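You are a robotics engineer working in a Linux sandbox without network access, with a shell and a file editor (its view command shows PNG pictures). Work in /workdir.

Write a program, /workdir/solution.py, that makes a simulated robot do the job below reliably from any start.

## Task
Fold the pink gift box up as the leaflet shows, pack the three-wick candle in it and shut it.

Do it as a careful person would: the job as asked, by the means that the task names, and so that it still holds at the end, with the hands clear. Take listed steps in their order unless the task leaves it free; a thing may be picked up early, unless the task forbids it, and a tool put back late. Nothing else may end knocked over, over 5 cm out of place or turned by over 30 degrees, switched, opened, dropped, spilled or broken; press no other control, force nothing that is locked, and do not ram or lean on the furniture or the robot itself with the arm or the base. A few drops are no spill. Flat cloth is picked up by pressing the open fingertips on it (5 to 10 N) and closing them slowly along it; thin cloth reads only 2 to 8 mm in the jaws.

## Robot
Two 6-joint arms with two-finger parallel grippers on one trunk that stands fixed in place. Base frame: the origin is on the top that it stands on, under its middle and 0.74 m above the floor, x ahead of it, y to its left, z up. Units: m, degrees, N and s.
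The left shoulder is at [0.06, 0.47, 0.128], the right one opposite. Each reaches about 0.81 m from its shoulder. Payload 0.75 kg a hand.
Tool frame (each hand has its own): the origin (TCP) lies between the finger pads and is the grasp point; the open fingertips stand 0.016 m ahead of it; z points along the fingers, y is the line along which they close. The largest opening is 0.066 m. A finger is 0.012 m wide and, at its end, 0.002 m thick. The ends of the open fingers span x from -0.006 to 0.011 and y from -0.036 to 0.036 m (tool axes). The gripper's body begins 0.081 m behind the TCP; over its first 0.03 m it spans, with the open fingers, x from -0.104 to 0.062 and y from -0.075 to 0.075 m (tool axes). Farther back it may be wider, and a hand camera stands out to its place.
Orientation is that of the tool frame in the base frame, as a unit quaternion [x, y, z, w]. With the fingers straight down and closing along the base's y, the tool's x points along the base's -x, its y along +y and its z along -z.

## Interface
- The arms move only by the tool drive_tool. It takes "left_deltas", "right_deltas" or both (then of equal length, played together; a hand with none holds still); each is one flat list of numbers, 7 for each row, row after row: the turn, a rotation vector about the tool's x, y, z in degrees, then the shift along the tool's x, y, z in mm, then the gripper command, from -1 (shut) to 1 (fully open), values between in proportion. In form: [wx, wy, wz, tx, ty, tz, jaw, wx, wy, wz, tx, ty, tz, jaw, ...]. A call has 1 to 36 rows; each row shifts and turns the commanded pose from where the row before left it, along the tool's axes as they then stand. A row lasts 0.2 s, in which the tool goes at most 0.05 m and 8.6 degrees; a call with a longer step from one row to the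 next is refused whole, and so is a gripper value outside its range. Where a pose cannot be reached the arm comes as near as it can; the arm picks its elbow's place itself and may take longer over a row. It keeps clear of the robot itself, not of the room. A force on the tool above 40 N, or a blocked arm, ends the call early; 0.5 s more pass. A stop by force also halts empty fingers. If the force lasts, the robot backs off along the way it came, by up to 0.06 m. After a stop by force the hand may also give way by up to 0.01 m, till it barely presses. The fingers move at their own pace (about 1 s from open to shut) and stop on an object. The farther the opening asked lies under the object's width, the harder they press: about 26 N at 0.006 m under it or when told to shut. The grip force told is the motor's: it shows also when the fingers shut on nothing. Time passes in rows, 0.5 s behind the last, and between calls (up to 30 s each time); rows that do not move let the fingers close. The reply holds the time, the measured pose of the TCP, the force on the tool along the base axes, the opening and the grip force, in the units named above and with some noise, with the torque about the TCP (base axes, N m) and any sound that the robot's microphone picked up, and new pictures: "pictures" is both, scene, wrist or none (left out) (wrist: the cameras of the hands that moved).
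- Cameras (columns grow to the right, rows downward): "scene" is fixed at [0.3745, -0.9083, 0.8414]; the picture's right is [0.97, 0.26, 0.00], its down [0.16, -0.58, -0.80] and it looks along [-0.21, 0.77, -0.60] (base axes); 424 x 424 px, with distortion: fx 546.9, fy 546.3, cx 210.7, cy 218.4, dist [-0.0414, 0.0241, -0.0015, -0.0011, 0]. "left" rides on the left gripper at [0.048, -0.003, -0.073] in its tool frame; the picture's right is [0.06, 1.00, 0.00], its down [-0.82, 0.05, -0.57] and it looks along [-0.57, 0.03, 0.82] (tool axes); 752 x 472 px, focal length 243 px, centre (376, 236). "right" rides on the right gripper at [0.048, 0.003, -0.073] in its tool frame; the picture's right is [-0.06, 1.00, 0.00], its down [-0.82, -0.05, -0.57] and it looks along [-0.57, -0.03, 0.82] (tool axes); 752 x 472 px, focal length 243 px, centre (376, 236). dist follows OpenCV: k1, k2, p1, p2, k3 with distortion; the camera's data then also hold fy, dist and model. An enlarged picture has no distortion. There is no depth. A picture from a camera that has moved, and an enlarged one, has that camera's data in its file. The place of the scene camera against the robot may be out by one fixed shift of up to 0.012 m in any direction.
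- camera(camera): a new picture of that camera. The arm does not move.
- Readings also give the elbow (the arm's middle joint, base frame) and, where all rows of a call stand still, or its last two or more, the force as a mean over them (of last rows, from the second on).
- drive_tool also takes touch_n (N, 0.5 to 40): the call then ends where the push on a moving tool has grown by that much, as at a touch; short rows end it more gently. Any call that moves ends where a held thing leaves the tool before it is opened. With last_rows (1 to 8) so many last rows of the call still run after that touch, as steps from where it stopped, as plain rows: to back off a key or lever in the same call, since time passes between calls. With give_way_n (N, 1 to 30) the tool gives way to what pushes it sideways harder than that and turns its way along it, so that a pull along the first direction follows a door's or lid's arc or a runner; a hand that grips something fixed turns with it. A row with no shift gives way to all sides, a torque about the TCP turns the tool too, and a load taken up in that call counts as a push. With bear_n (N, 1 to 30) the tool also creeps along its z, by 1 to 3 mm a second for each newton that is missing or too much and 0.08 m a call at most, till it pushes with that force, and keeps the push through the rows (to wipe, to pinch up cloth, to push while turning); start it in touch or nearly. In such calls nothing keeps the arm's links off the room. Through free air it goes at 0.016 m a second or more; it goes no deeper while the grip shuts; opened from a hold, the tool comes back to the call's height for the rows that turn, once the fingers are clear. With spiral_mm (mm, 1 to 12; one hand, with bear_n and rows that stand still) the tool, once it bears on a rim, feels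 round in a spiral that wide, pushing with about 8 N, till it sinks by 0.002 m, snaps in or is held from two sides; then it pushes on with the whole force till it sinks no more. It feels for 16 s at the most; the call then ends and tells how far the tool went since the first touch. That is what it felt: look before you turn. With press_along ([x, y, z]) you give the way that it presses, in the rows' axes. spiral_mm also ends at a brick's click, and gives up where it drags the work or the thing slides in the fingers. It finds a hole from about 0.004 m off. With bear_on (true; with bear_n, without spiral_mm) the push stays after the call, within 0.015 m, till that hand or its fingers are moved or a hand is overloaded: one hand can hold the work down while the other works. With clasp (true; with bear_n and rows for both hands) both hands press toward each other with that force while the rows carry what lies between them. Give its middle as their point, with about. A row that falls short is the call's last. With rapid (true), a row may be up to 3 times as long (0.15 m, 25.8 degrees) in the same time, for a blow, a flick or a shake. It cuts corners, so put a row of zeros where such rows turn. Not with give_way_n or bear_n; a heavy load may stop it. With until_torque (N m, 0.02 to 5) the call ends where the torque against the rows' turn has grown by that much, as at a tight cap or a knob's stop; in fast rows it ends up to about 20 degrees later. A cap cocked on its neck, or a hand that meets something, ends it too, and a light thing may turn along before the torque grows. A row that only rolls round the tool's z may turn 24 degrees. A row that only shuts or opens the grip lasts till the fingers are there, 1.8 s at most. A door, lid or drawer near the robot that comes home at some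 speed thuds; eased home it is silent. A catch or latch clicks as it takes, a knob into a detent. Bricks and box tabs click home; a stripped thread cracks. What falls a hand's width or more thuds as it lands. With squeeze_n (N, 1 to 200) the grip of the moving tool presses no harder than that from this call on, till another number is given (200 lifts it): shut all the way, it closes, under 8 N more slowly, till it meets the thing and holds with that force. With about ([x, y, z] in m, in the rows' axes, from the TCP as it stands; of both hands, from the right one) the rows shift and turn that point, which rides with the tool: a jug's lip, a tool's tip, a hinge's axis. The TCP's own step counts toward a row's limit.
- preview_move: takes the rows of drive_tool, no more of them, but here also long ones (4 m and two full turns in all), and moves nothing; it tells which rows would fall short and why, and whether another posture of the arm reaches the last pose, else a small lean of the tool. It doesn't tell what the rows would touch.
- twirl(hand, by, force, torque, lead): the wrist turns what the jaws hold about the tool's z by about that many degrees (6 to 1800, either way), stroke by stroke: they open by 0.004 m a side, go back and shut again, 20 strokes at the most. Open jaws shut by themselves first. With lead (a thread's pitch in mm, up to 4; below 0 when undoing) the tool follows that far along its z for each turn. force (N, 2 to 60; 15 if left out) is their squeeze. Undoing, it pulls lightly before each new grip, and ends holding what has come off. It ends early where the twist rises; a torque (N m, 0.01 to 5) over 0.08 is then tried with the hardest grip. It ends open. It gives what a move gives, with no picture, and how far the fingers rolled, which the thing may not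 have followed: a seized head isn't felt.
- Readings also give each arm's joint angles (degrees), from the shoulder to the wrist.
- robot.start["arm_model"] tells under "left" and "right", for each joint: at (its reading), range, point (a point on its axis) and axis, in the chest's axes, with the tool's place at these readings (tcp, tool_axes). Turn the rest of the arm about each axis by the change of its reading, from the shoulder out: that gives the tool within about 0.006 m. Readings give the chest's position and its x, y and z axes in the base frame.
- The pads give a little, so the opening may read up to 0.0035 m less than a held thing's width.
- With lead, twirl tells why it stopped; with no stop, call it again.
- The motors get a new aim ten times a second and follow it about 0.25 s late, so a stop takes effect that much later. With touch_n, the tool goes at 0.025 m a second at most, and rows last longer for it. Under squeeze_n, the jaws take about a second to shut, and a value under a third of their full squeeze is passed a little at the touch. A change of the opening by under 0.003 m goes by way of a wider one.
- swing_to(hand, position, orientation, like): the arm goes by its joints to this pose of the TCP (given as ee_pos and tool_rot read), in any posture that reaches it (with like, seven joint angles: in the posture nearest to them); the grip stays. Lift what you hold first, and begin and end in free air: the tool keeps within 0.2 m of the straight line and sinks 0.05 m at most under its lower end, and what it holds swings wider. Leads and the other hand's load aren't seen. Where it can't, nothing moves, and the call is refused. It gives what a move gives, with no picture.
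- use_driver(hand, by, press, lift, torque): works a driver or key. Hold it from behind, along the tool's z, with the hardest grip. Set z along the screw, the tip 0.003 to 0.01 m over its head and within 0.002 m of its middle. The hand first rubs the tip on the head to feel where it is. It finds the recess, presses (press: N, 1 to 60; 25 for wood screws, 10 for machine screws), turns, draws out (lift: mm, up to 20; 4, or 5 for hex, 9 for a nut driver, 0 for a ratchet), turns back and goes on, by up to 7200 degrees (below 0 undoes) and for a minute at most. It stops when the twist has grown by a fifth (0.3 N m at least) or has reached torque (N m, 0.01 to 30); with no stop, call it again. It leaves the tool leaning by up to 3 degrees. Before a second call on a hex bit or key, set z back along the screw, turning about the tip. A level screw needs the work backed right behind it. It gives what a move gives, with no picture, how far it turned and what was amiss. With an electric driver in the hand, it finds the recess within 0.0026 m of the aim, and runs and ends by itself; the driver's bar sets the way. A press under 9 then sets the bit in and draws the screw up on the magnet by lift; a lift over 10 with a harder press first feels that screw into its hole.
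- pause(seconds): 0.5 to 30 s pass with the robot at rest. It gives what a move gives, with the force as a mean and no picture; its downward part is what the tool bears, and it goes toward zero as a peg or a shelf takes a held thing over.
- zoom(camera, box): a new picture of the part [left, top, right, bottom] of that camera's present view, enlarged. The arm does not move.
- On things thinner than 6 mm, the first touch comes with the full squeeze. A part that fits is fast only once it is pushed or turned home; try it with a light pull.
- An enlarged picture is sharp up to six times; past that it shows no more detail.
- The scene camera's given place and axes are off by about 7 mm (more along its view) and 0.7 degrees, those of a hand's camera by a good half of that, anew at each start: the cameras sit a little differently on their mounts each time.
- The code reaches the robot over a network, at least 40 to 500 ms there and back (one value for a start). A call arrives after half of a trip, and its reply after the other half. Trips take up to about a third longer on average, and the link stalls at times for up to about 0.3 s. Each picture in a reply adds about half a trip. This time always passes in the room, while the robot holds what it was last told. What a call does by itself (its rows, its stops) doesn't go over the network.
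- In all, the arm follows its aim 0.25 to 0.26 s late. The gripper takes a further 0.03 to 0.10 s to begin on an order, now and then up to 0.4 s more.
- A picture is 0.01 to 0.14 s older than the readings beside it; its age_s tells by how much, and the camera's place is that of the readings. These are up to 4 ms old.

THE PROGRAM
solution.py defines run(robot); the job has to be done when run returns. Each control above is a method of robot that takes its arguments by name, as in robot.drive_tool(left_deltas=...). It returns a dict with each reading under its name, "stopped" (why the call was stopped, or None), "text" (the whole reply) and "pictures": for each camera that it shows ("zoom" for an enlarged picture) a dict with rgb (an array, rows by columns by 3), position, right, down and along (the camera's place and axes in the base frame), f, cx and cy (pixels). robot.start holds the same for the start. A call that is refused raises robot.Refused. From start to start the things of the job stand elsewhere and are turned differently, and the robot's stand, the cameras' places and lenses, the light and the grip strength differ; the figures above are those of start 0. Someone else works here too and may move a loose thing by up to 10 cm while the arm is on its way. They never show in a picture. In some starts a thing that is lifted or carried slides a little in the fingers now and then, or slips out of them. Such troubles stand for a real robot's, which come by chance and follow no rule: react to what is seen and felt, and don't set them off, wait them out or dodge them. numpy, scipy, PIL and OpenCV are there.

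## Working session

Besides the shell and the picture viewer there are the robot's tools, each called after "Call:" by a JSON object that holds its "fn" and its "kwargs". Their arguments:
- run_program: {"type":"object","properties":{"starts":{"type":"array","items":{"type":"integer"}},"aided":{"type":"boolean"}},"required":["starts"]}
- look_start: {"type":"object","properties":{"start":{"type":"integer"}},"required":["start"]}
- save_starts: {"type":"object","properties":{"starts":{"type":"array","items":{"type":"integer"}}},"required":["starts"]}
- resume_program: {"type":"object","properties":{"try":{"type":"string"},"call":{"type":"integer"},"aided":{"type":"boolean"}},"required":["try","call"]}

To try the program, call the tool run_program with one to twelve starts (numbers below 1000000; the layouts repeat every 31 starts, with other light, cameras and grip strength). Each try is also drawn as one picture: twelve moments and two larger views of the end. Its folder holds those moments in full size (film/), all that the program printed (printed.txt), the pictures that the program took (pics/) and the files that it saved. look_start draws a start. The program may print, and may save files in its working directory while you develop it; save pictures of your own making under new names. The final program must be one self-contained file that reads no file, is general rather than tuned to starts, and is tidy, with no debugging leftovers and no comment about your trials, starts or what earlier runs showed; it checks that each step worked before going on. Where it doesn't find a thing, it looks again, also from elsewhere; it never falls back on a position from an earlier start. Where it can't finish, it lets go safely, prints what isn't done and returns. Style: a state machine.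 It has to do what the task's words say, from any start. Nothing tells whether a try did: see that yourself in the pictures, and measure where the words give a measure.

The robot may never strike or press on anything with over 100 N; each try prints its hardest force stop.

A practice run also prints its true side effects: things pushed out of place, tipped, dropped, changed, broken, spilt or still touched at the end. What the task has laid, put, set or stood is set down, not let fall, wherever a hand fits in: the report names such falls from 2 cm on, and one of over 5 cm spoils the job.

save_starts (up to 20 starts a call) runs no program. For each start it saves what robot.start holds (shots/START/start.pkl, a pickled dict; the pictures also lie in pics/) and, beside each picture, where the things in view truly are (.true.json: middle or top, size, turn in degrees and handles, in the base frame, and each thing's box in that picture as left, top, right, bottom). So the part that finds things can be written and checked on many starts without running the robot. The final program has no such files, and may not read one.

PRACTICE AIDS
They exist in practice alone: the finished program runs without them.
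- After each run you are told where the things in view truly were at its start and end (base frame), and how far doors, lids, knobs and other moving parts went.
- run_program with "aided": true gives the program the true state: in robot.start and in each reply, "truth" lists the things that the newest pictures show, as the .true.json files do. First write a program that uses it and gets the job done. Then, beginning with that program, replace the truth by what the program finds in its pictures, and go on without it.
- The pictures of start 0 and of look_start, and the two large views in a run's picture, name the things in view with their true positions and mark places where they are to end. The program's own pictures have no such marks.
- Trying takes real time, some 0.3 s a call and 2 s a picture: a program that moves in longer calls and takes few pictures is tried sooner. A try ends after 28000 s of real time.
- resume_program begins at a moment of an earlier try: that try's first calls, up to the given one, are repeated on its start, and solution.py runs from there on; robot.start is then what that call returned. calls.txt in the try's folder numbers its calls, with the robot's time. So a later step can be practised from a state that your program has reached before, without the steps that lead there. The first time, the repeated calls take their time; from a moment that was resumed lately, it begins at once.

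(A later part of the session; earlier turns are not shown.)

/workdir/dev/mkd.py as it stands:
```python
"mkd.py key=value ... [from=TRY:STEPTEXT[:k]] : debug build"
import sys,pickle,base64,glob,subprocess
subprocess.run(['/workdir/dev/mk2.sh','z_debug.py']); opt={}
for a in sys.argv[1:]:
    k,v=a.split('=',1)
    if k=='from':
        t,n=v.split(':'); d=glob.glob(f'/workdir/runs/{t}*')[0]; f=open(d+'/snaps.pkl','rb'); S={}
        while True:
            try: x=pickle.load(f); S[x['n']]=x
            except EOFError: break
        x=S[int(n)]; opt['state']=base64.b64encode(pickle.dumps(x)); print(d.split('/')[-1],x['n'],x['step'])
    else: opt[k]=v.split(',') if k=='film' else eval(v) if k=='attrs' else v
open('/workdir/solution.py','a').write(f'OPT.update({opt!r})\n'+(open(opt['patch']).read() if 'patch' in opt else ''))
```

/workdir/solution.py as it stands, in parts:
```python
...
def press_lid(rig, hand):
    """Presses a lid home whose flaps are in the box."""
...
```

View /workdir/pics/ends.png

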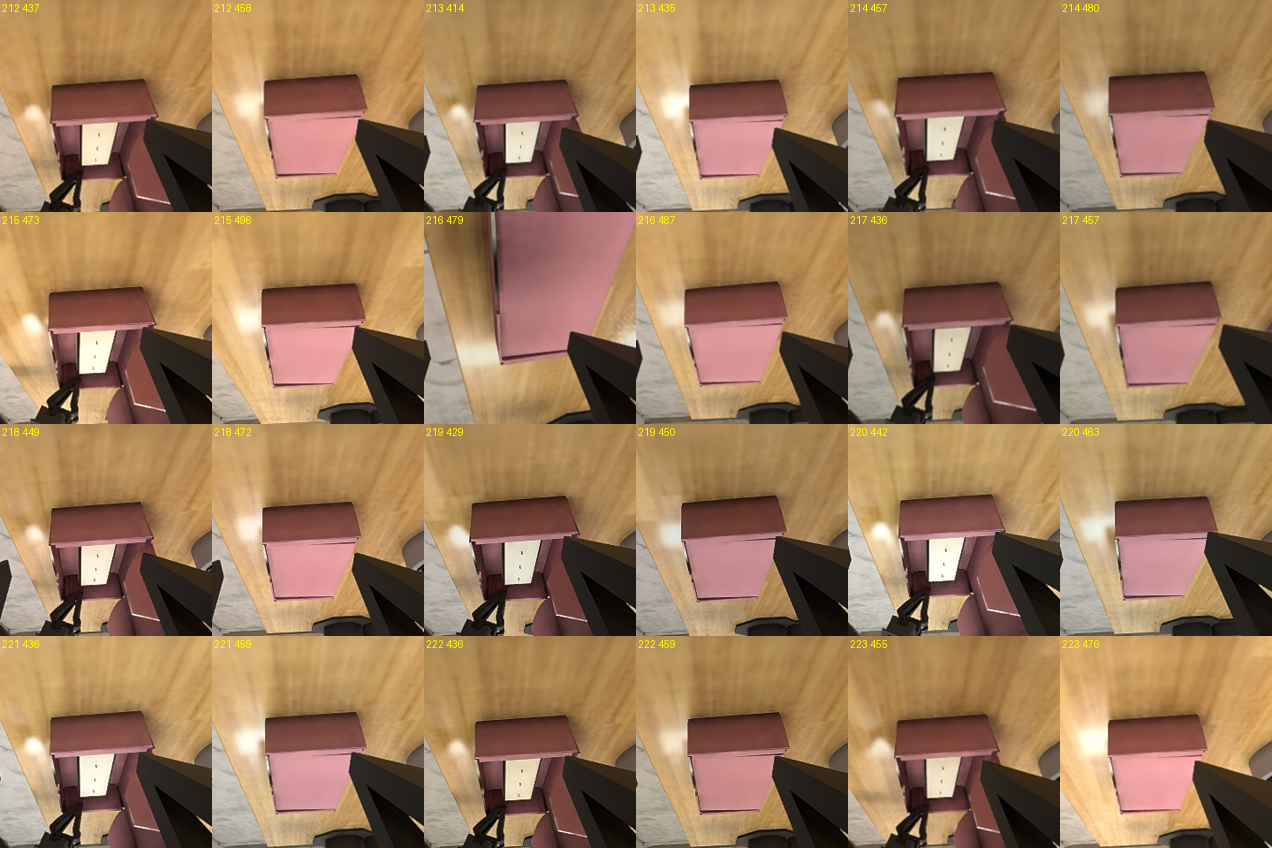

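```bash
cd /workdir; python3 - <<'E'
import glob
from PIL import Image, ImageDraw
z=sorted(glob.glob('runs/100_start216/pics/*_right.png'))[-5:]
im=Image.new('RGB',(240*5,240))
for k,f in enumerate(z):
    a=Image.open(f).convert('RGB').crop((300,50,540,290)); ImageDraw.Draw(a).text((2,2),f.split('/')[-1],fill=(255,255,0)); im.paste(a,(240*k,0))
im.save('pics/e216.png')
E
```

```text
(no output)
```

View /workdir/pics/e216.png

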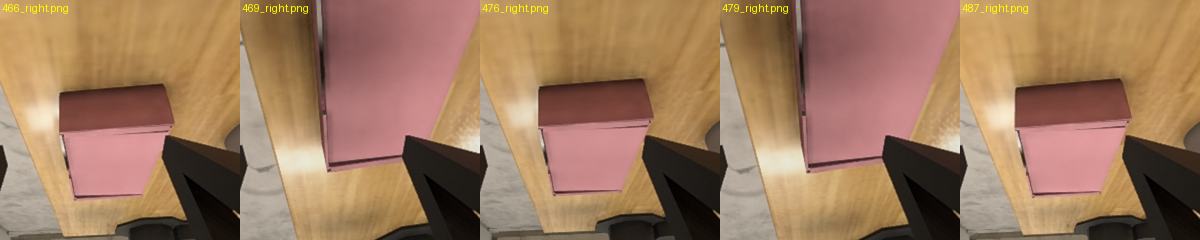

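Call:
{"fn": "run_program", "kwargs": {"starts": [224,225,226,227,228,229,230], "aided": false}}

```text
start 224: the program ran to its end; ended at 886 s after 410 calls; force stops 0; side effects: none; picture: runs/101_start224/film.png
truly, at the start (base frame, m): pink gift box middle [0.163, -0.07, 0.002], turned 112.0 degrees; three-wick candle middle [0.039, 0.225, 0.017], turned -162.0 degrees; pink gift box inside top [0.159, -0.071, 0.003], turned 112.0 degrees; pink gift box left front ear middle [0.277, -0.141, 0.002], turned to -0.0 degrees (shut 90.0, open 0.0); pink gift box front wall middle [0.237, -0.04, 0.002], turned to 0.0 degrees (shut 90.0, open 0.0); pink gift box left outer wall middle [0.206, -0.176, 0.002], turned to -0.0 degrees (shut 90.0, open 0.0); pink gift box left wall top middle [0.217, -0.204, 0.002], turned to 0.0 degrees (shut 90.0, open 0.0); pink gift box left inner wall middle [0.228, -0.231, 0.002], turned to 0.0 degrees (shut 90.0, open 0.0); pink gift box right front ear middle [0.195, 0.06, 0.002], turned to -0.0 degrees (shut 90.0, open 0.0); pink gift box left back ear middle [0.13, -0.2, 0.002], turned to 0.0 degrees (shut 90.0, open 0.0); pink gift box back wall middle [0.088, -0.1, 0.002], turned to -0.0 degrees (shut 90.0, open 0.0); pink gift box right outer wall middle [0.119, 0.037, 0.002], turned to -0.0 degrees (shut 90.0, open 0.0); pink gift box right wall top middle [0.108, 0.064, 0.002], turned to 0.0 degrees (shut 90.0, open 0.0); pink gift box right inner wall middle [0.097, 0.092, 0.002], turned to 0.0 degrees (shut 90.0, open 0.0); pink gift box left lid wing middle [0.05, -0.219, 0.002], turned to 0.0 degrees (shut 90.0, open 0.0); pink gift box lid middle [0.015, -0.13, 0.002], turned to -0.0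 degrees (shut 90.0, open 0.0)
truly, at the end (base frame, m): pink gift box middle [0.216, -0.006, 0.001], turned 90.0 degrees; pink gift box left wall top middle [0.215, -0.091, 0.055], turned to 89.1 degrees (shut 90.0, open 0.0); pink gift box right wall top middle [0.216, 0.079, 0.054], turned to 90.0 degrees (shut 90.0, open 0.0); pink gift box left outer wall middle [0.215, -0.095, 0.028], turned to 89.5 degrees (shut 90.0, open 0.0); pink gift box left lid wing middle [0.215, -0.084, 0.033], turned to 88.8 degrees (shut 90.0, open 0.0); pink gift box left inner wall middle [0.215, -0.088, 0.029], turned to 90.1 degrees (shut 90.0, open 0.0); pink gift box right outer wall middle [0.216, 0.082, 0.028], turned to 89.5 degrees (shut 90.0, open 0.0); pink gift box right front ear middle [0.247, 0.079, 0.027], turned to 89.5 degrees (shut 90.0, open 0.0); pink gift box right inner wall middle [0.216, 0.075, 0.028], turned to 89.2 degrees (shut 90.0, open 0.0); pink gift box lid middle [0.216, -0.006, 0.052], turned to 91.1 degrees (shut 90.0, open 0.0); pink gift box front wall middle [0.27, -0.006, 0.028], turned to 89.0 degrees (shut 90.0, open 0.0); pink gift box tuck flap middle [0.267, -0.006, 0.027], turned to 88.4 degrees (shut 90.0, open 0.0)
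truly, parts that move: pink gift box left front ear turns from 90 (shut) to 0 (open) degrees: -0 at the start, -25.4 to 161.4 on the way, 89.5 at the end; pink gift box front wall turns from 90 (shut) to 0 (open) degrees: 0 at the start, 0 to 137.9 on the way, 89 at the end; pink gift box left outer wall turns from 90 (shut) to 0 (open) degrees: -0 at the start, -0.1 to 90.5 on the way, 89.5 at the end; pink gift box left wall top turns from 90 (shut) to 0 (open) degrees: 0 at the start, 0 to 98 on the way, 89.1 at the end; pink gift box left inner wall turns from 90 (shut) to 0 (open) degrees: 0 at the start, 0 to 103.4 on the way, 90.1 at the end; pink gift box right front ear turns from 90 (shut) to 0 (open) degrees: -0 at the start, -2.2 to 166.3 on the way, 89.5 at the end; pink gift box left back ear turns from 90 (shut) to 0 (open) degrees: 0 at the start, -42.1 to 163.6 on the way, 89.5 at the end; pink gift box back wall turns from 90 (shut) to 0 (open) degrees: -0 at the start, -0 to 151.9 on the way, 91.4 at the end
The candle is packed and the box is shut.

start 225: the program ran to its end; ended at 981 s after 420 calls; force stops 0; side effects: none; picture: runs/101_start225/film.png
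truly, at the start (base frame, m): pink gift box middle [0.149, 0.124, 0.002], turned 59.0 degrees; three-wick candle middle [0.173, 0.327, 0.019], turned 158.0 degrees; pink gift box inside top [0.145, 0.126, 0.003], turned 59.0 degrees; pink gift box right inner wall middle [0.238, 0.274, 0.002], turned to 0.0 degrees (shut 90.0, open 0.0); pink gift box right wall top middle [0.223, 0.249, 0.002], turned to -0.0 degrees (shut 90.0, open 0.0); pink gift box right outer wall middle [0.208, 0.223, 0.002], turned to -0.0 degrees (shut 90.0, open 0.0); pink gift box right back ear middle [0.136, 0.258, 0.002], turned to 0.0 degrees (shut 90.0, open 0.0); pink gift box right front ear middle [0.272, 0.177, 0.002], turned to -0.0 degrees (shut 90.0, open 0.0); pink gift box right lid wing middle [0.06, 0.289, 0.002], turned to 0.0 degrees (shut 90.0, open 0.0)
truly, at the end (base frame, m): pink gift box middle [0.211, -0.007, 0.001], turned 90.0 degrees; pink gift box left wall top middle [0.211, -0.092, 0.055], turned to 88.3 degrees (shut 90.0, open 0.0); pink gift box right wall top middle [0.21, 0.079, 0.054], turned to 89.6 degrees (shut 90.0, open 0.0); pink gift box left front ear middle [0.242, -0.091, 0.027], turned to 89.5 degrees (shut 90.0, open 0.0); pink gift box left outer wall middle [0.211, -0.095, 0.028], turned to 89.5 degrees (shut 90.0, open 0.0); pink gift box left lid wing middle [0.211, -0.084, 0.033], turned to 88.8 degrees (shut 90.0, open 0.0); pink gift box left inner wall middle [0.211, -0.088, 0.029], turned to 90.9 degrees (shut 90.0, open 0.0); pink gift box right outer wall middle [0.21, 0.082, 0.028], turned to 89.5 degrees (shut 90.0, open 0.0); pink gift box right lid wing middle [0.21, 0.071, 0.033], turned to 88.8 degrees (shut 90.0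, open 0.0); pink gift box right inner wall middle [0.21, 0.075, 0.028], turned to 89.6 degrees (shut 90.0, open 0.0); pink gift box lid middle [0.211, -0.007, 0.052], turned to 91.1 degrees (shut 90.0, open 0.0); pink gift box front wall middle [0.265, -0.006, 0.028], turned to 89.0 degrees (shut 90.0, open 0.0); pink gift box tuck flap middle [0.262, -0.006, 0.027], turned to 88.4 degrees (shut 90.0, open 0.0); pink gift box back wall middle [0.157, -0.007, 0.028], turned to 91.4 degrees (shut 90.0, open 0.0)
truly, parts that move: pink gift box right inner wall turns from 90 (shut) to 0 (open) degrees: 0 at the start, 0 to 108.9 on the way, 89.6 at the end; pink gift box right wall top turns from 90 (shut) to 0 (open) degrees: -0 at the start, -0 to 96.7 on the way, 89.6 at the end; pink gift box right outer wall turns from 90 (shut) to 0 (open) degrees: -0 at the start, -0.7 to 90.5 on the way, 89.5 at the end; pink gift box right back ear turns from 90 (shut) to 0 (open) degrees: 0 at the start, -24.8 to 154.1 on the way, 89.5 at the end; pink gift box right front ear turns from 90 (shut) to 0 (open) degrees: -0 at the start, -1.3 to 168.9 on the way, 89.5 at the end; pink gift box right lid wing turns from 90 (shut) to 0 (open) degrees: 0 at the start, -0.9 to 159.4 on the way, 88.8 at the end; pink gift box front wall turns from 90 (shut) to 0 (open) degrees: -0 at the start, -0 to 136.7 on the way, 89 at the end; pink gift box back wall turns from 90 (shut) to 0 (open) degrees: 0 at the start, -0.1 to 148.4 on the way, 91.4 at the end
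The candle is packed and the box is shut.

start 226: the program ran to its end; ended at 1057 s after 436 calls; force stops 0; side effects: none; picture: runs/101_start226/film.png
truly, at the start (base frame, m): pink gift box middle [0.156, -0.062, 0.002], turned 66.0 degrees; three-wick candle middle [0.136, 0.343, 0.017], turned 17.0 degrees; pink gift box inside top [0.153, -0.06, 0.003], turned 66.0 degrees; pink gift box right front ear middle [0.273, 0.004, 0.002], turned to -0.0 degrees (shut 90.0, open 0.0); pink gift box front wall middle [0.229, -0.095, 0.002], turned to 0.0 degrees (shut 90.0, open 0.0); pink gift box right outer wall middle [0.204, 0.043, 0.002], turned to -0.0 degrees (shut 90.0, open 0.0); pink gift box right wall top middle [0.216, 0.07, 0.002], turned to 0.0 degrees (shut 90.0, open 0.0); pink gift box left front ear middle [0.184, -0.194, 0.002], turned to -0.0 degrees (shut 90.0, open 0.0); pink gift box right inner wall middle [0.229, 0.096, 0.002], turned to 0.0 degrees (shut 90.0, open 0.0); pink gift box left outer wall middle [0.109, -0.167, 0.002], turned to -0.0 degrees (shut 90.0, open 0.0); pink gift box right back ear middle [0.129, 0.069, 0.002], turned to 0.0 degrees (shut 90.0, open 0.0); pink gift box back wall middle [0.083, -0.029, 0.002], turned to -0.0 degrees (shut 90.0, open 0.0); pink gift box left wall top middle [0.097, -0.194, 0.002], turned to 0.0 degrees (shut 90.0, open 0.0); pink gift box left inner wall middle [0.084, -0.221, 0.002], turned to 0.0 degrees (shut 90.0, open 0.0); pink gift box left back ear middle [0.04, -0.128, 0.002], turned to 0.0 degrees (shut 90.0, open 0.0); pink gift box right lid wing middle [0.05, 0.092, 0.002], turned to 0.0 degrees (shut 90.0, open 0.0)
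truly, at the end (base frame, m): pink gift box middle [0.219, -0.005, 0.001], turned 89.0 degrees; pink gift box left wall top middle [0.217, -0.09, 0.054], turned to 89.7 degrees (shut 90.0, open 0.0); pink gift box right wall top middle [0.221, 0.08, 0.055], turned to 88.9 degrees (shut 90.0, open 0.0); pink gift box left front ear middle [0.248, -0.091, 0.027], turned to 89.5 degrees (shut 90.0, open 0.0); pink gift box left outer wall middle [0.217, -0.094, 0.028], turned to 89.5 degrees (shut 90.0, open 0.0); pink gift box left lid wing middle [0.218, -0.082, 0.033], turned to 89.1 degrees (shut 90.0, open 0.0); pink gift box left inner wall middle [0.218, -0.087, 0.028], turned to 89.5 degrees (shut 90.0, open 0.0); pink gift box right outer wall middle [0.221, 0.083, 0.028], turned to 89.5 degrees (shut 90.0, open 0.0); pink gift box right front ear middle [0.252, 0.079, 0.027], turned to 89.5 degrees (shut 90.0, open 0.0); pink gift box right lid wing middle [0.221, 0.072, 0.033], turned to 88.8 degrees (shut 90.0, open 0.0); pink gift box right inner wall middle [0.221, 0.076, 0.029], turned to 90.4 degrees (shut 90.0, open 0.0); pink gift box lid middle [0.219, -0.005, 0.052], turned to 91.1 degrees (shut 90.0, open 0.0); pink gift box front wall middle [0.274, -0.006, 0.028], turned to 89.0 degrees (shut 90.0, open 0.0); pink gift box tuck flap middle [0.271, -0.006, 0.027], turned to 88.4 degrees (shut 90.0, open 0.0); pink gift box back wall middle [0.166, -0.004, 0.028], turned to 91.4 degrees (shut 90.0, open 0.0)
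truly, parts that move: pink gift box right front ear turns from 90 (shut) to 0 (open) degrees: -0 at the start, -1.9 to 165.9 on the way, 89.5 at the end; pink gift box front wall turns from 90 (shut) to 0 (open) degrees: 0 at the start, -0.1 to 137.8 on the way, 89 at the end; pink gift box right outer wall turns from 90 (shut) to 0 (open) degrees: -0 at the start, -0.4 to 90.5 on the way, 89.5 at the end; pink gift box right wall top turns from 90 (shut) to 0 (open) degrees: 0 at the start, 0 to 98.6 on the way, 88.9 at the end; pink gift box left front ear turns from 90 (shut) to 0 (open) degrees: -0 at the start, -26.4 to 167.3 on the way, 89.5 at the end; pink gift box right inner wall turns from 90 (shut) to 0 (open) degrees: 0 at the start, -0.1 to 101.1 on the way, 90.4 at the end; pink gift box left outer wall turns from 90 (shut) to 0 (open) degrees: -0 at the start, -0.1 to 90.5 on the way, 89.5 at the end; pink gift box right back ear turns from 90 (shut) to 0 (open) degrees: 0 at the start, -41.7 to 150.3 on the way, 89.5 at the end
The candle is packed and the box is shut.

start 227: the program ran to its end; ended at 844 s after 394 calls; force stops 0; side effects: none; picture: runs/101_start227/film.png
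truly, at the start (base frame, m): pink gift box middle [0.18, 0.045, 0.002], turned 111.0 degrees; three-wick candle middle [0.091, 0.285, 0.017], turned 37.0 degrees; pink gift box inside top [0.176, 0.043, 0.003], turned 111.0 degrees; pink gift box right front ear middle [0.215, 0.174, 0.002], turned to -0.0 degrees (shut 90.0, open 0.0); pink gift box left inner wall middle [0.241, -0.118, 0.002], turned to 0.0 degrees (shut 90.0, open 0.0); pink gift box right inner wall middle [0.118, 0.207, 0.002], turned to 0.0 degrees (shut 90.0, open 0.0); pink gift box right wall top middle [0.128, 0.18, 0.002], turned to 0.0 degrees (shut 90.0, open 0.0)
truly, at the end (base frame, m): pink gift box middle [0.22, -0.008, 0.001], turned 90.0 degrees; pink gift box left wall top middle [0.22, -0.093, 0.055], turned to 87.7 degrees (shut 90.0, open 0.0); pink gift box right wall top middle [0.22, 0.077, 0.055], turned to 89.4 degrees (shut 90.0, open 0.0); pink gift box left front ear middle [0.251, -0.093, 0.027], turned to 89.5 degrees (shut 90.0, open 0.0); pink gift box left outer wall middle [0.22, -0.097, 0.028], turned to 89.5 degrees (shut 90.0, open 0.0); pink gift box left lid wing middle [0.22, -0.086, 0.033], turned to 88.8 degrees (shut 90.0, open 0.0); pink gift box left inner wall middle [0.22, -0.09, 0.029], turned to 91.5 degrees (shut 90.0, open 0.0); pink gift box right front ear middle [0.251, 0.077, 0.027], turned to 89.5 degrees (shut 90.0, open 0.0); pink gift box right outer wall middle [0.22, 0.08, 0.028], turned to 89.5 degrees (shut 90.0, open 0.0); pink gift box right lid wing middle [0.22, 0.069, 0.033], turned to 88.8 degrees (shut 90.0, open 0.0); pink gift box right inner wall middle [0.22, 0.073, 0.029], turned to 89.8 degrees (shut 90.0, open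 0.0); pink gift box lid middle [0.22, -0.008, 0.052], turned to 91.1 degrees (shut 90.0, open 0.0); pink gift box front wall middle [0.275, -0.008, 0.028], turned to 89.0 degrees (shut 90.0, open 0.0); pink gift box tuck flap middle [0.272, -0.008, 0.027], turned to 88.4 degrees (shut 90.0, open 0.0); pink gift box back wall middle [0.167, -0.008, 0.028], turned to 91.4 degrees (shut 90.0, open 0.0)
truly, parts that move: pink gift box right front ear turns from 90 (shut) to 0 (open) degrees: -0 at the start, -1.7 to 167.3 on the way, 89.5 at the end; pink gift box left inner wall turns from 90 (shut) to 0 (open) degrees: 0 at the start, 0 to 104.8 on the way, 91.5 at the end; pink gift box right inner wall turns from 90 (shut) to 0 (open) degrees: 0 at the start, 0 to 110.5 on the way, 89.8 at the end; pink gift box right wall top turns from 90 (shut) to 0 (open) degrees: 0 at the start, 0 to 98.6 on the way, 89.4 at the end; pink gift box right outer wall turns from 90 (shut) to 0 (open) degrees: -0 at the start, -0.5 to 90.5 on the way, 89.5 at the end; pink gift box front wall turns from 90 (shut) to 0 (open) degrees: 0 at the start, 0 to 137.4 on the way, 89 at the end; pink gift box right back ear turns from 90 (shut) to 0 (open) degrees: 0 at the start, -35.7 to 153.8 on the way, 89.5 at the end; pink gift box left front ear turns from 90 (shut) to 0 (open) degrees: -0 at the start, -26.7 to 166.5 on the way, 89.5 at the end
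raise_wall: swing_to was refused: it found no way there; nothing moved
The candle is packed and the box is shut.

start 228: the program ran to its end; ended at 964 s after 473 calls; force stops 0; side effects: none; picture: runs/101_start228/film.png
truly, at the start (base frame, m): pink gift box middle [0.198, -0.065, 0.002], turned 121.0 degrees; three-wick candle middle [0.241, 0.304, 0.017], turned 40.0 degrees; pink gift box inside top [0.194, -0.067, 0.003], turned 121.0 degrees; pink gift box left front ear middle [0.321, -0.117, 0.002], turned to -0.0 degrees (shut 90.0, open 0.0); pink gift box left outer wall middle [0.257, -0.164, 0.002], turned to -0.0 degrees (shut 90.0, open 0.0); pink gift box left wall top middle [0.272, -0.189, 0.002], turned to 0.0 degrees (shut 90.0, open 0.0); pink gift box left inner wall middle [0.287, -0.214, 0.002], turned to 0.0 degrees (shut 90.0, open 0.0); pink gift box front wall middle [0.266, -0.024, 0.002], turned to 0.0 degrees (shut 90.0, open 0.0); pink gift box left back ear middle [0.185, -0.199, 0.002], turned to 0.0 degrees (shut 90.0, open 0.0); pink gift box right front ear middle [0.21, 0.069, 0.002], turned to -0.0 degrees (shut 90.0, open 0.0); pink gift box back wall middle [0.128, -0.106, 0.002], turned to -0.0 degrees (shut 90.0, open 0.0); pink gift box right inner wall middle [0.108, 0.084, 0.002], turned to 0.0 degrees (shut 90.0, open 0.0); pink gift box right wall top middle [0.123, 0.059, 0.002], turned to 0.0 degrees (shut 90.0, open 0.0); pink gift box right outer wall middle [0.139, 0.034, 0.002], turned to -0.0 degrees (shut 90.0, open 0.0); pink gift box left lid wing middle [0.109, -0.23, 0.002], turned to 0.0 degrees (shut 90.0, open 0.0); pink gift box lid middle [0.061, -0.147, 0.002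], turned to -0.0 degrees (shut 90.0, open 0.0)
truly, at the end (base frame, m): pink gift box middle [0.215, -0.008, 0.001], turned 90.0 degrees; pink gift box left wall top middle [0.215, -0.093, 0.054], turned to 90.2 degrees (shut 90.0, open 0.0); pink gift box right wall top middle [0.215, 0.078, 0.055], turned to 89.2 degrees (shut 90.0, open 0.0); pink gift box left front ear middle [0.246, -0.093, 0.027], turned to 89.5 degrees (shut 90.0, open 0.0); pink gift box left outer wall middle [0.215, -0.096, 0.028], turned to 89.5 degrees (shut 90.0, open 0.0); pink gift box left lid wing middle [0.215, -0.085, 0.033], turned to 88.8 degrees (shut 90.0, open 0.0); pink gift box left inner wall middle [0.215, -0.089, 0.028], turned to 89.1 degrees (shut 90.0, open 0.0); pink gift box right front ear middle [0.246, 0.077, 0.027], turned to 89.5 degrees (shut 90.0, open 0.0); pink gift box right outer wall middle [0.215, 0.081, 0.028], turned to 89.5 degrees (shut 90.0, open 0.0); pink gift box right lid wing middle [0.215, 0.07, 0.033], turned to 88.8 degrees (shut 90.0, open 0.0); pink gift box right inner wall middle [0.215, 0.074, 0.029], turned to 90.0 degrees (shut 90.0, open 0.0); pink gift box lid middle [0.215, -0.008, 0.052], turned to 91.1 degrees (shut 90.0, open 0.0); pink gift box front wall middle [0.27, -0.008, 0.028], turned to 89.0 degrees (shut 90.0, open 0.0); pink gift box tuck flap middle [0.267, -0.008, 0.027], turned to 88.4 degrees (shut 90.0, open 0.0); pink gift box back wall middle [0.162, -0.008, 0.028], turned to 91.4 degrees (shut 90.0, open 0.0)
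truly, parts that move: pink gift box left front ear turns from 90 (shut) to 0 (open) degrees: -0 at the start, -26.3 to 166.5 on the way, 89.5 at the end; pink gift box left outer wall turns from 90 (shut) to 0 (open) degrees: -0 at the start, -0.1 to 90.5 on the way, 89.5 at the end; pink gift box left wall top turns from 90 (shut) to 0 (open) degrees: 0 at the start, 0 to 99.2 on the way, 90.2 at the end; pink gift box left inner wall turns from 90 (shut) to 0 (open) degrees: 0 at the start, -0.1 to 109.1 on the way, 89.1 at the end; pink gift box front wall turns from 90 (shut) to 0 (open) degrees: 0 at the start, 0 to 137.7 on the way, 89 at the end; pink gift box left back ear turns from 90 (shut) to 0 (open) degrees: 0 at the start, -45.6 to 152 on the way, 89.5 at the end; pink gift box right front ear turns from 90 (shut) to 0 (open) degrees: -0 at the start, -2.4 to 166.2 on the way, 89.5 at the end; pink gift box back wall turns from 90 (shut) to 0 (open) degrees: -0 at the start, -0 to 153 on the way, 91.4 at the end
pack_candle: the candle has slid in the fingers
The candle is packed and the box is shut.

start 229: the program ran to its end; ended at 1014 s after 432 calls; force stops 0; side effects: none; picture: runs/101_start229/film.png
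truly, at the start (base frame, m): pink gift box middle [0.232, -0.035, 0.002], turned 74.0 degrees; three-wick candle middle [0.087, 0.235, 0.017], turned 162.0 degrees; pink gift box inside top [0.228, -0.034, 0.003], turned 74.0 degrees; pink gift box front wall middle [0.309, -0.058, 0.002], turned to 0.0 degrees (shut 90.0, open 0.0); pink gift box left front ear middle [0.278, -0.161, 0.002], turned to -0.0 degrees (shut 90.0, open 0.0); pink gift box right inner wall middle [0.28, 0.132, 0.002], turned to 0.0 degrees (shut 90.0, open 0.0); pink gift box right front ear middle [0.338, 0.047, 0.002], turned to -0.0 degrees (shut 90.0, open 0.0); pink gift box right wall top middle [0.272, 0.104, 0.002], turned to 0.0 degrees (shut 90.0, open 0.0); pink gift box left outer wall middle [0.2, -0.146, 0.002], turned to -0.0 degrees (shut 90.0, open 0.0); pink gift box right outer wall middle [0.264, 0.075, 0.002], turned to -0.0 degrees (shut 90.0, open 0.0); pink gift box left wall top middle [0.192, -0.175, 0.002], turned to 0.0 degrees (shut 90.0, open 0.0); pink gift box left inner wall middle [0.184, -0.203, 0.002], turned to 0.0 degrees (shut 90.0, open 0.0); pink gift box back wall middle [0.155, -0.013, 0.002], turned to -0.0 degrees (shut 90.0, open 0.0); pink gift box right back ear middle [0.186, 0.091, 0.002], turned to 0.0 degrees (shut 90.0, open 0.0); pink gift box left back ear middle [0.126, -0.118, 0.002], turned to 0.0 degrees (shut 90.0, open 0.0); pink gift box right lid wing middle [0.104, 0.101, 0.002], turned to 0.0 degrees (shut 90.0, open 0.0)
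truly, at the end (base frame, m): pink gift box middle [0.219, -0.008, 0.001], turned 89.0 degrees; pink gift box left wall top middle [0.217, -0.094, 0.054], turned to 90.2 degrees (shut 90.0, open 0.0); pink gift box right wall top middle [0.221, 0.077, 0.054], turned to 90.5 degrees (shut 90.0, open 0.0); pink gift box left outer wall middle [0.217, -0.097, 0.028], turned to 89.5 degrees (shut 90.0, open 0.0); pink gift box left lid wing middle [0.217, -0.086, 0.033], turned to 88.8 degrees (shut 90.0, open 0.0); pink gift box left inner wall middle [0.217, -0.09, 0.028], turned to 89.0 degrees (shut 90.0, open 0.0); pink gift box right outer wall middle [0.221, 0.08, 0.028], turned to 89.5 degrees (shut 90.0, open 0.0); pink gift box right front ear middle [0.252, 0.076, 0.027], turned to 89.5 degrees (shut 90.0, open 0.0); pink gift box right lid wing middle [0.22, 0.069, 0.033], turned to 88.8 degrees (shut 90.0, open 0.0); pink gift box right inner wall middle [0.221, 0.073, 0.028], turned to 88.7 degrees (shut 90.0, open 0.0); pink gift box lid middle [0.219, -0.008, 0.052], turned to 91.1 degrees (shut 90.0, open 0.0); pink gift box front wall middle [0.273, -0.009, 0.028], turned to 89.0 degrees (shut 90.0, open 0.0); pink gift box tuck flap middle [0.27, -0.009, 0.027], turned to 88.4 degrees (shut 90.0, open 0.0); pink gift box back wall middle [0.166, -0.007, 0.028], turned to 91.4 degrees (shut 90.0, open 0.0)
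truly, parts that move: pink gift box front wall turns from 90 (shut) to 0 (open) degrees: 0 at the start, 0 to 137.6 on the way, 89 at the end; pink gift box left front ear turns from 90 (shut) to 0 (open) degrees: -0 at the start, -26.3 to 167.4 on the way, 89.5 at the end; pink gift box right inner wall turns from 90 (shut) to 0 (open) degrees: 0 at the start, 0 to 107.3 on the way, 88.7 at the end; pink gift box right front ear turns from 90 (shut) to 0 (open) degrees: -0 at the start, -2 to 169.6 on the way, 89.5 at the end; pink gift box right wall top turns from 90 (shut) to 0 (open) degrees: 0 at the start, 0 to 99.1 on the way, 90.5 at the end; pink gift box left outer wall turns from 90 (shut) to 0 (open) degrees: -0 at the start, -0.1 to 90.5 on the way, 89.5 at the end; pink gift box right outer wall turns from 90 (shut) to 0 (open) degrees: -0 at the start, -0.2 to 90.5 on the way, 89.5 at the end; pink gift box left wall top turns from 90 (shut) to 0 (open) degrees: 0 at the start, 0 to 99.3 on the way, 90.2 at the end
pack_candle: the candle has slid in the fingers
The candle is packed and the box is shut.

start 230: the program ran to its end; ended at 972 s after 450 calls; force stops 2, the hardest at 40 N; side effects: none; picture: runs/101_start230/film.png
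truly, at the start (base frame, m): pink gift box middle [0.149, -0.143, 0.002], turned 55.0 degrees; three-wick candle middle [0.079, 0.267, 0.017], turned 147.0 degrees; pink gift box inside top [0.146, -0.141, 0.003], turned 55.0 degrees; pink gift box right inner wall middle [0.249, 0.0, 0.002], turned to 0.0 degrees (shut 90.0, open 0.0); pink gift box right wall top middle [0.232, -0.024, 0.002], turned to 0.0 degrees (shut 90.0, open 0.0); pink gift box right outer wall middle [0.215, -0.049, 0.002], turned to -0.0 degrees (shut 90.0, open 0.0); pink gift box right front ear middle [0.276, -0.1, 0.002], turned to -0.0 degrees (shut 90.0, open 0.0); pink gift box front wall middle [0.215, -0.189, 0.002], turned to 0.0 degrees (shut 90.0, open 0.0); pink gift box right back ear middle [0.146, -0.009, 0.002], turned to 0.0 degrees (shut 90.0, open 0.0); pink gift box left front ear middle [0.152, -0.278, 0.002], turned to -0.0 degrees (shut 90.0, open 0.0); pink gift box right lid wing middle [0.072, 0.027, 0.002], turned to 0.0 degrees (shut 90.0, open 0.0); pink gift box left outer wall middle [0.084, -0.238, 0.002], turned to -0.0 degrees (shut 90.0, open 0.0); pink gift box left wall top middle [0.067, -0.262, 0.002], turned to 0.0 degrees (shut 90.0, open 0.0); pink gift box back wall middle [0.083, -0.097, 0.002], turned to -0.0 degrees (shut 90.0, open 0.0); pink gift box left inner wall middle [0.05, -0.287, 0.002], turned to 0.0 degrees (shut 90.0, open 0.0); pink gift box left back ear middle [0.022, -0.187, 0.002], turned to 0.0 degrees (shut 90.0, open 0.0)
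truly, at the end (base frame, m): pink gift box middle [0.218, -0.02, 0.001], turned 90.0 degrees; pink gift box left wall top middle [0.219, -0.106, 0.055], turned to 89.0 degrees (shut 90.0, open 0.0); pink gift box left outer wall middle [0.219, -0.109, 0.028], turned to 89.5 degrees (shut 90.0, open 0.0); pink gift box left front ear middle [0.25, -0.105, 0.027], turned to 89.5 degrees (shut 90.0, open 0.0); pink gift box left lid wing middle [0.219, -0.098, 0.033], turned to 88.8 degrees (shut 90.0, open 0.0); pink gift box left inner wall middle [0.219, -0.102, 0.029], turned to 90.3 degrees (shut 90.0, open 0.0); pink gift box right wall top middle [0.218, 0.065, 0.055], turned to 89.4 degrees (shut 90.0, open 0.0); pink gift box right outer wall middle [0.218, 0.068, 0.028], turned to 89.5 degrees (shut 90.0, open 0.0); pink gift box right front ear middle [0.248, 0.065, 0.027], turned to 89.5 degrees (shut 90.0, open 0.0); pink gift box right lid wing middle [0.218, 0.057, 0.033], turned to 88.8 degrees (shut 90.0, open 0.0); pink gift box right inner wall middle [0.218, 0.061, 0.029], turned to 89.8 degrees (shut 90.0, open 0.0); pink gift box lid middle [0.218, -0.02, 0.052], turned to 91.1 degrees (shut 90.0, open 0.0); pink gift box front wall middle [0.273, -0.02, 0.028], turned to 89.0 degrees (shut 90.0, open 0.0); pink gift box tuck flap middle [0.27, -0.02, 0.027], turned to 88.4 degrees (shut 90.0, open 0.0); pink gift box back wall middle [0.165, -0.021, 0.028], turned to 91.5 degrees (shut 90.0, open 0.0)
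truly, parts that move: pink gift box right inner wall turns from 90 (shut) to 0 (open) degrees: 0 at the start, -0.1 to 107.7 on the way, 89.8 at the end; pink gift box right wall top turns from 90 (shut) to 0 (open) degrees: 0 at the start, 0 to 98.3 on the way, 89.4 at the end; pink gift box right outer wall turns from 90 (shut) to 0 (open) degrees: -0 at the start, -0.4 to 90.5 on the way, 89.5 at the end; pink gift box right front ear turns from 90 (shut) to 0 (open) degrees: -0 at the start, -2 to 164.1 on the way, 89.5 at the end; pink gift box front wall turns from 90 (shut) to 0 (open) degrees: 0 at the start, 0 to 137.3 on the way, 89 at the end; pink gift box right back ear turns from 90 (shut) to 0 (open) degrees: 0 at the start, -45.3 to 150.7 on the way, 89.5 at the end; pink gift box left front ear turns from 90 (shut) to 0 (open) degrees: -0 at the start, -26 to 170.7 on the way, 89.5 at the end; pink gift box right lid wing turns from 90 (shut) to 0 (open) degrees: 0 at the start, 0 to 166.5 on the way, 88.8 at the end
Not done: shut the lid
```

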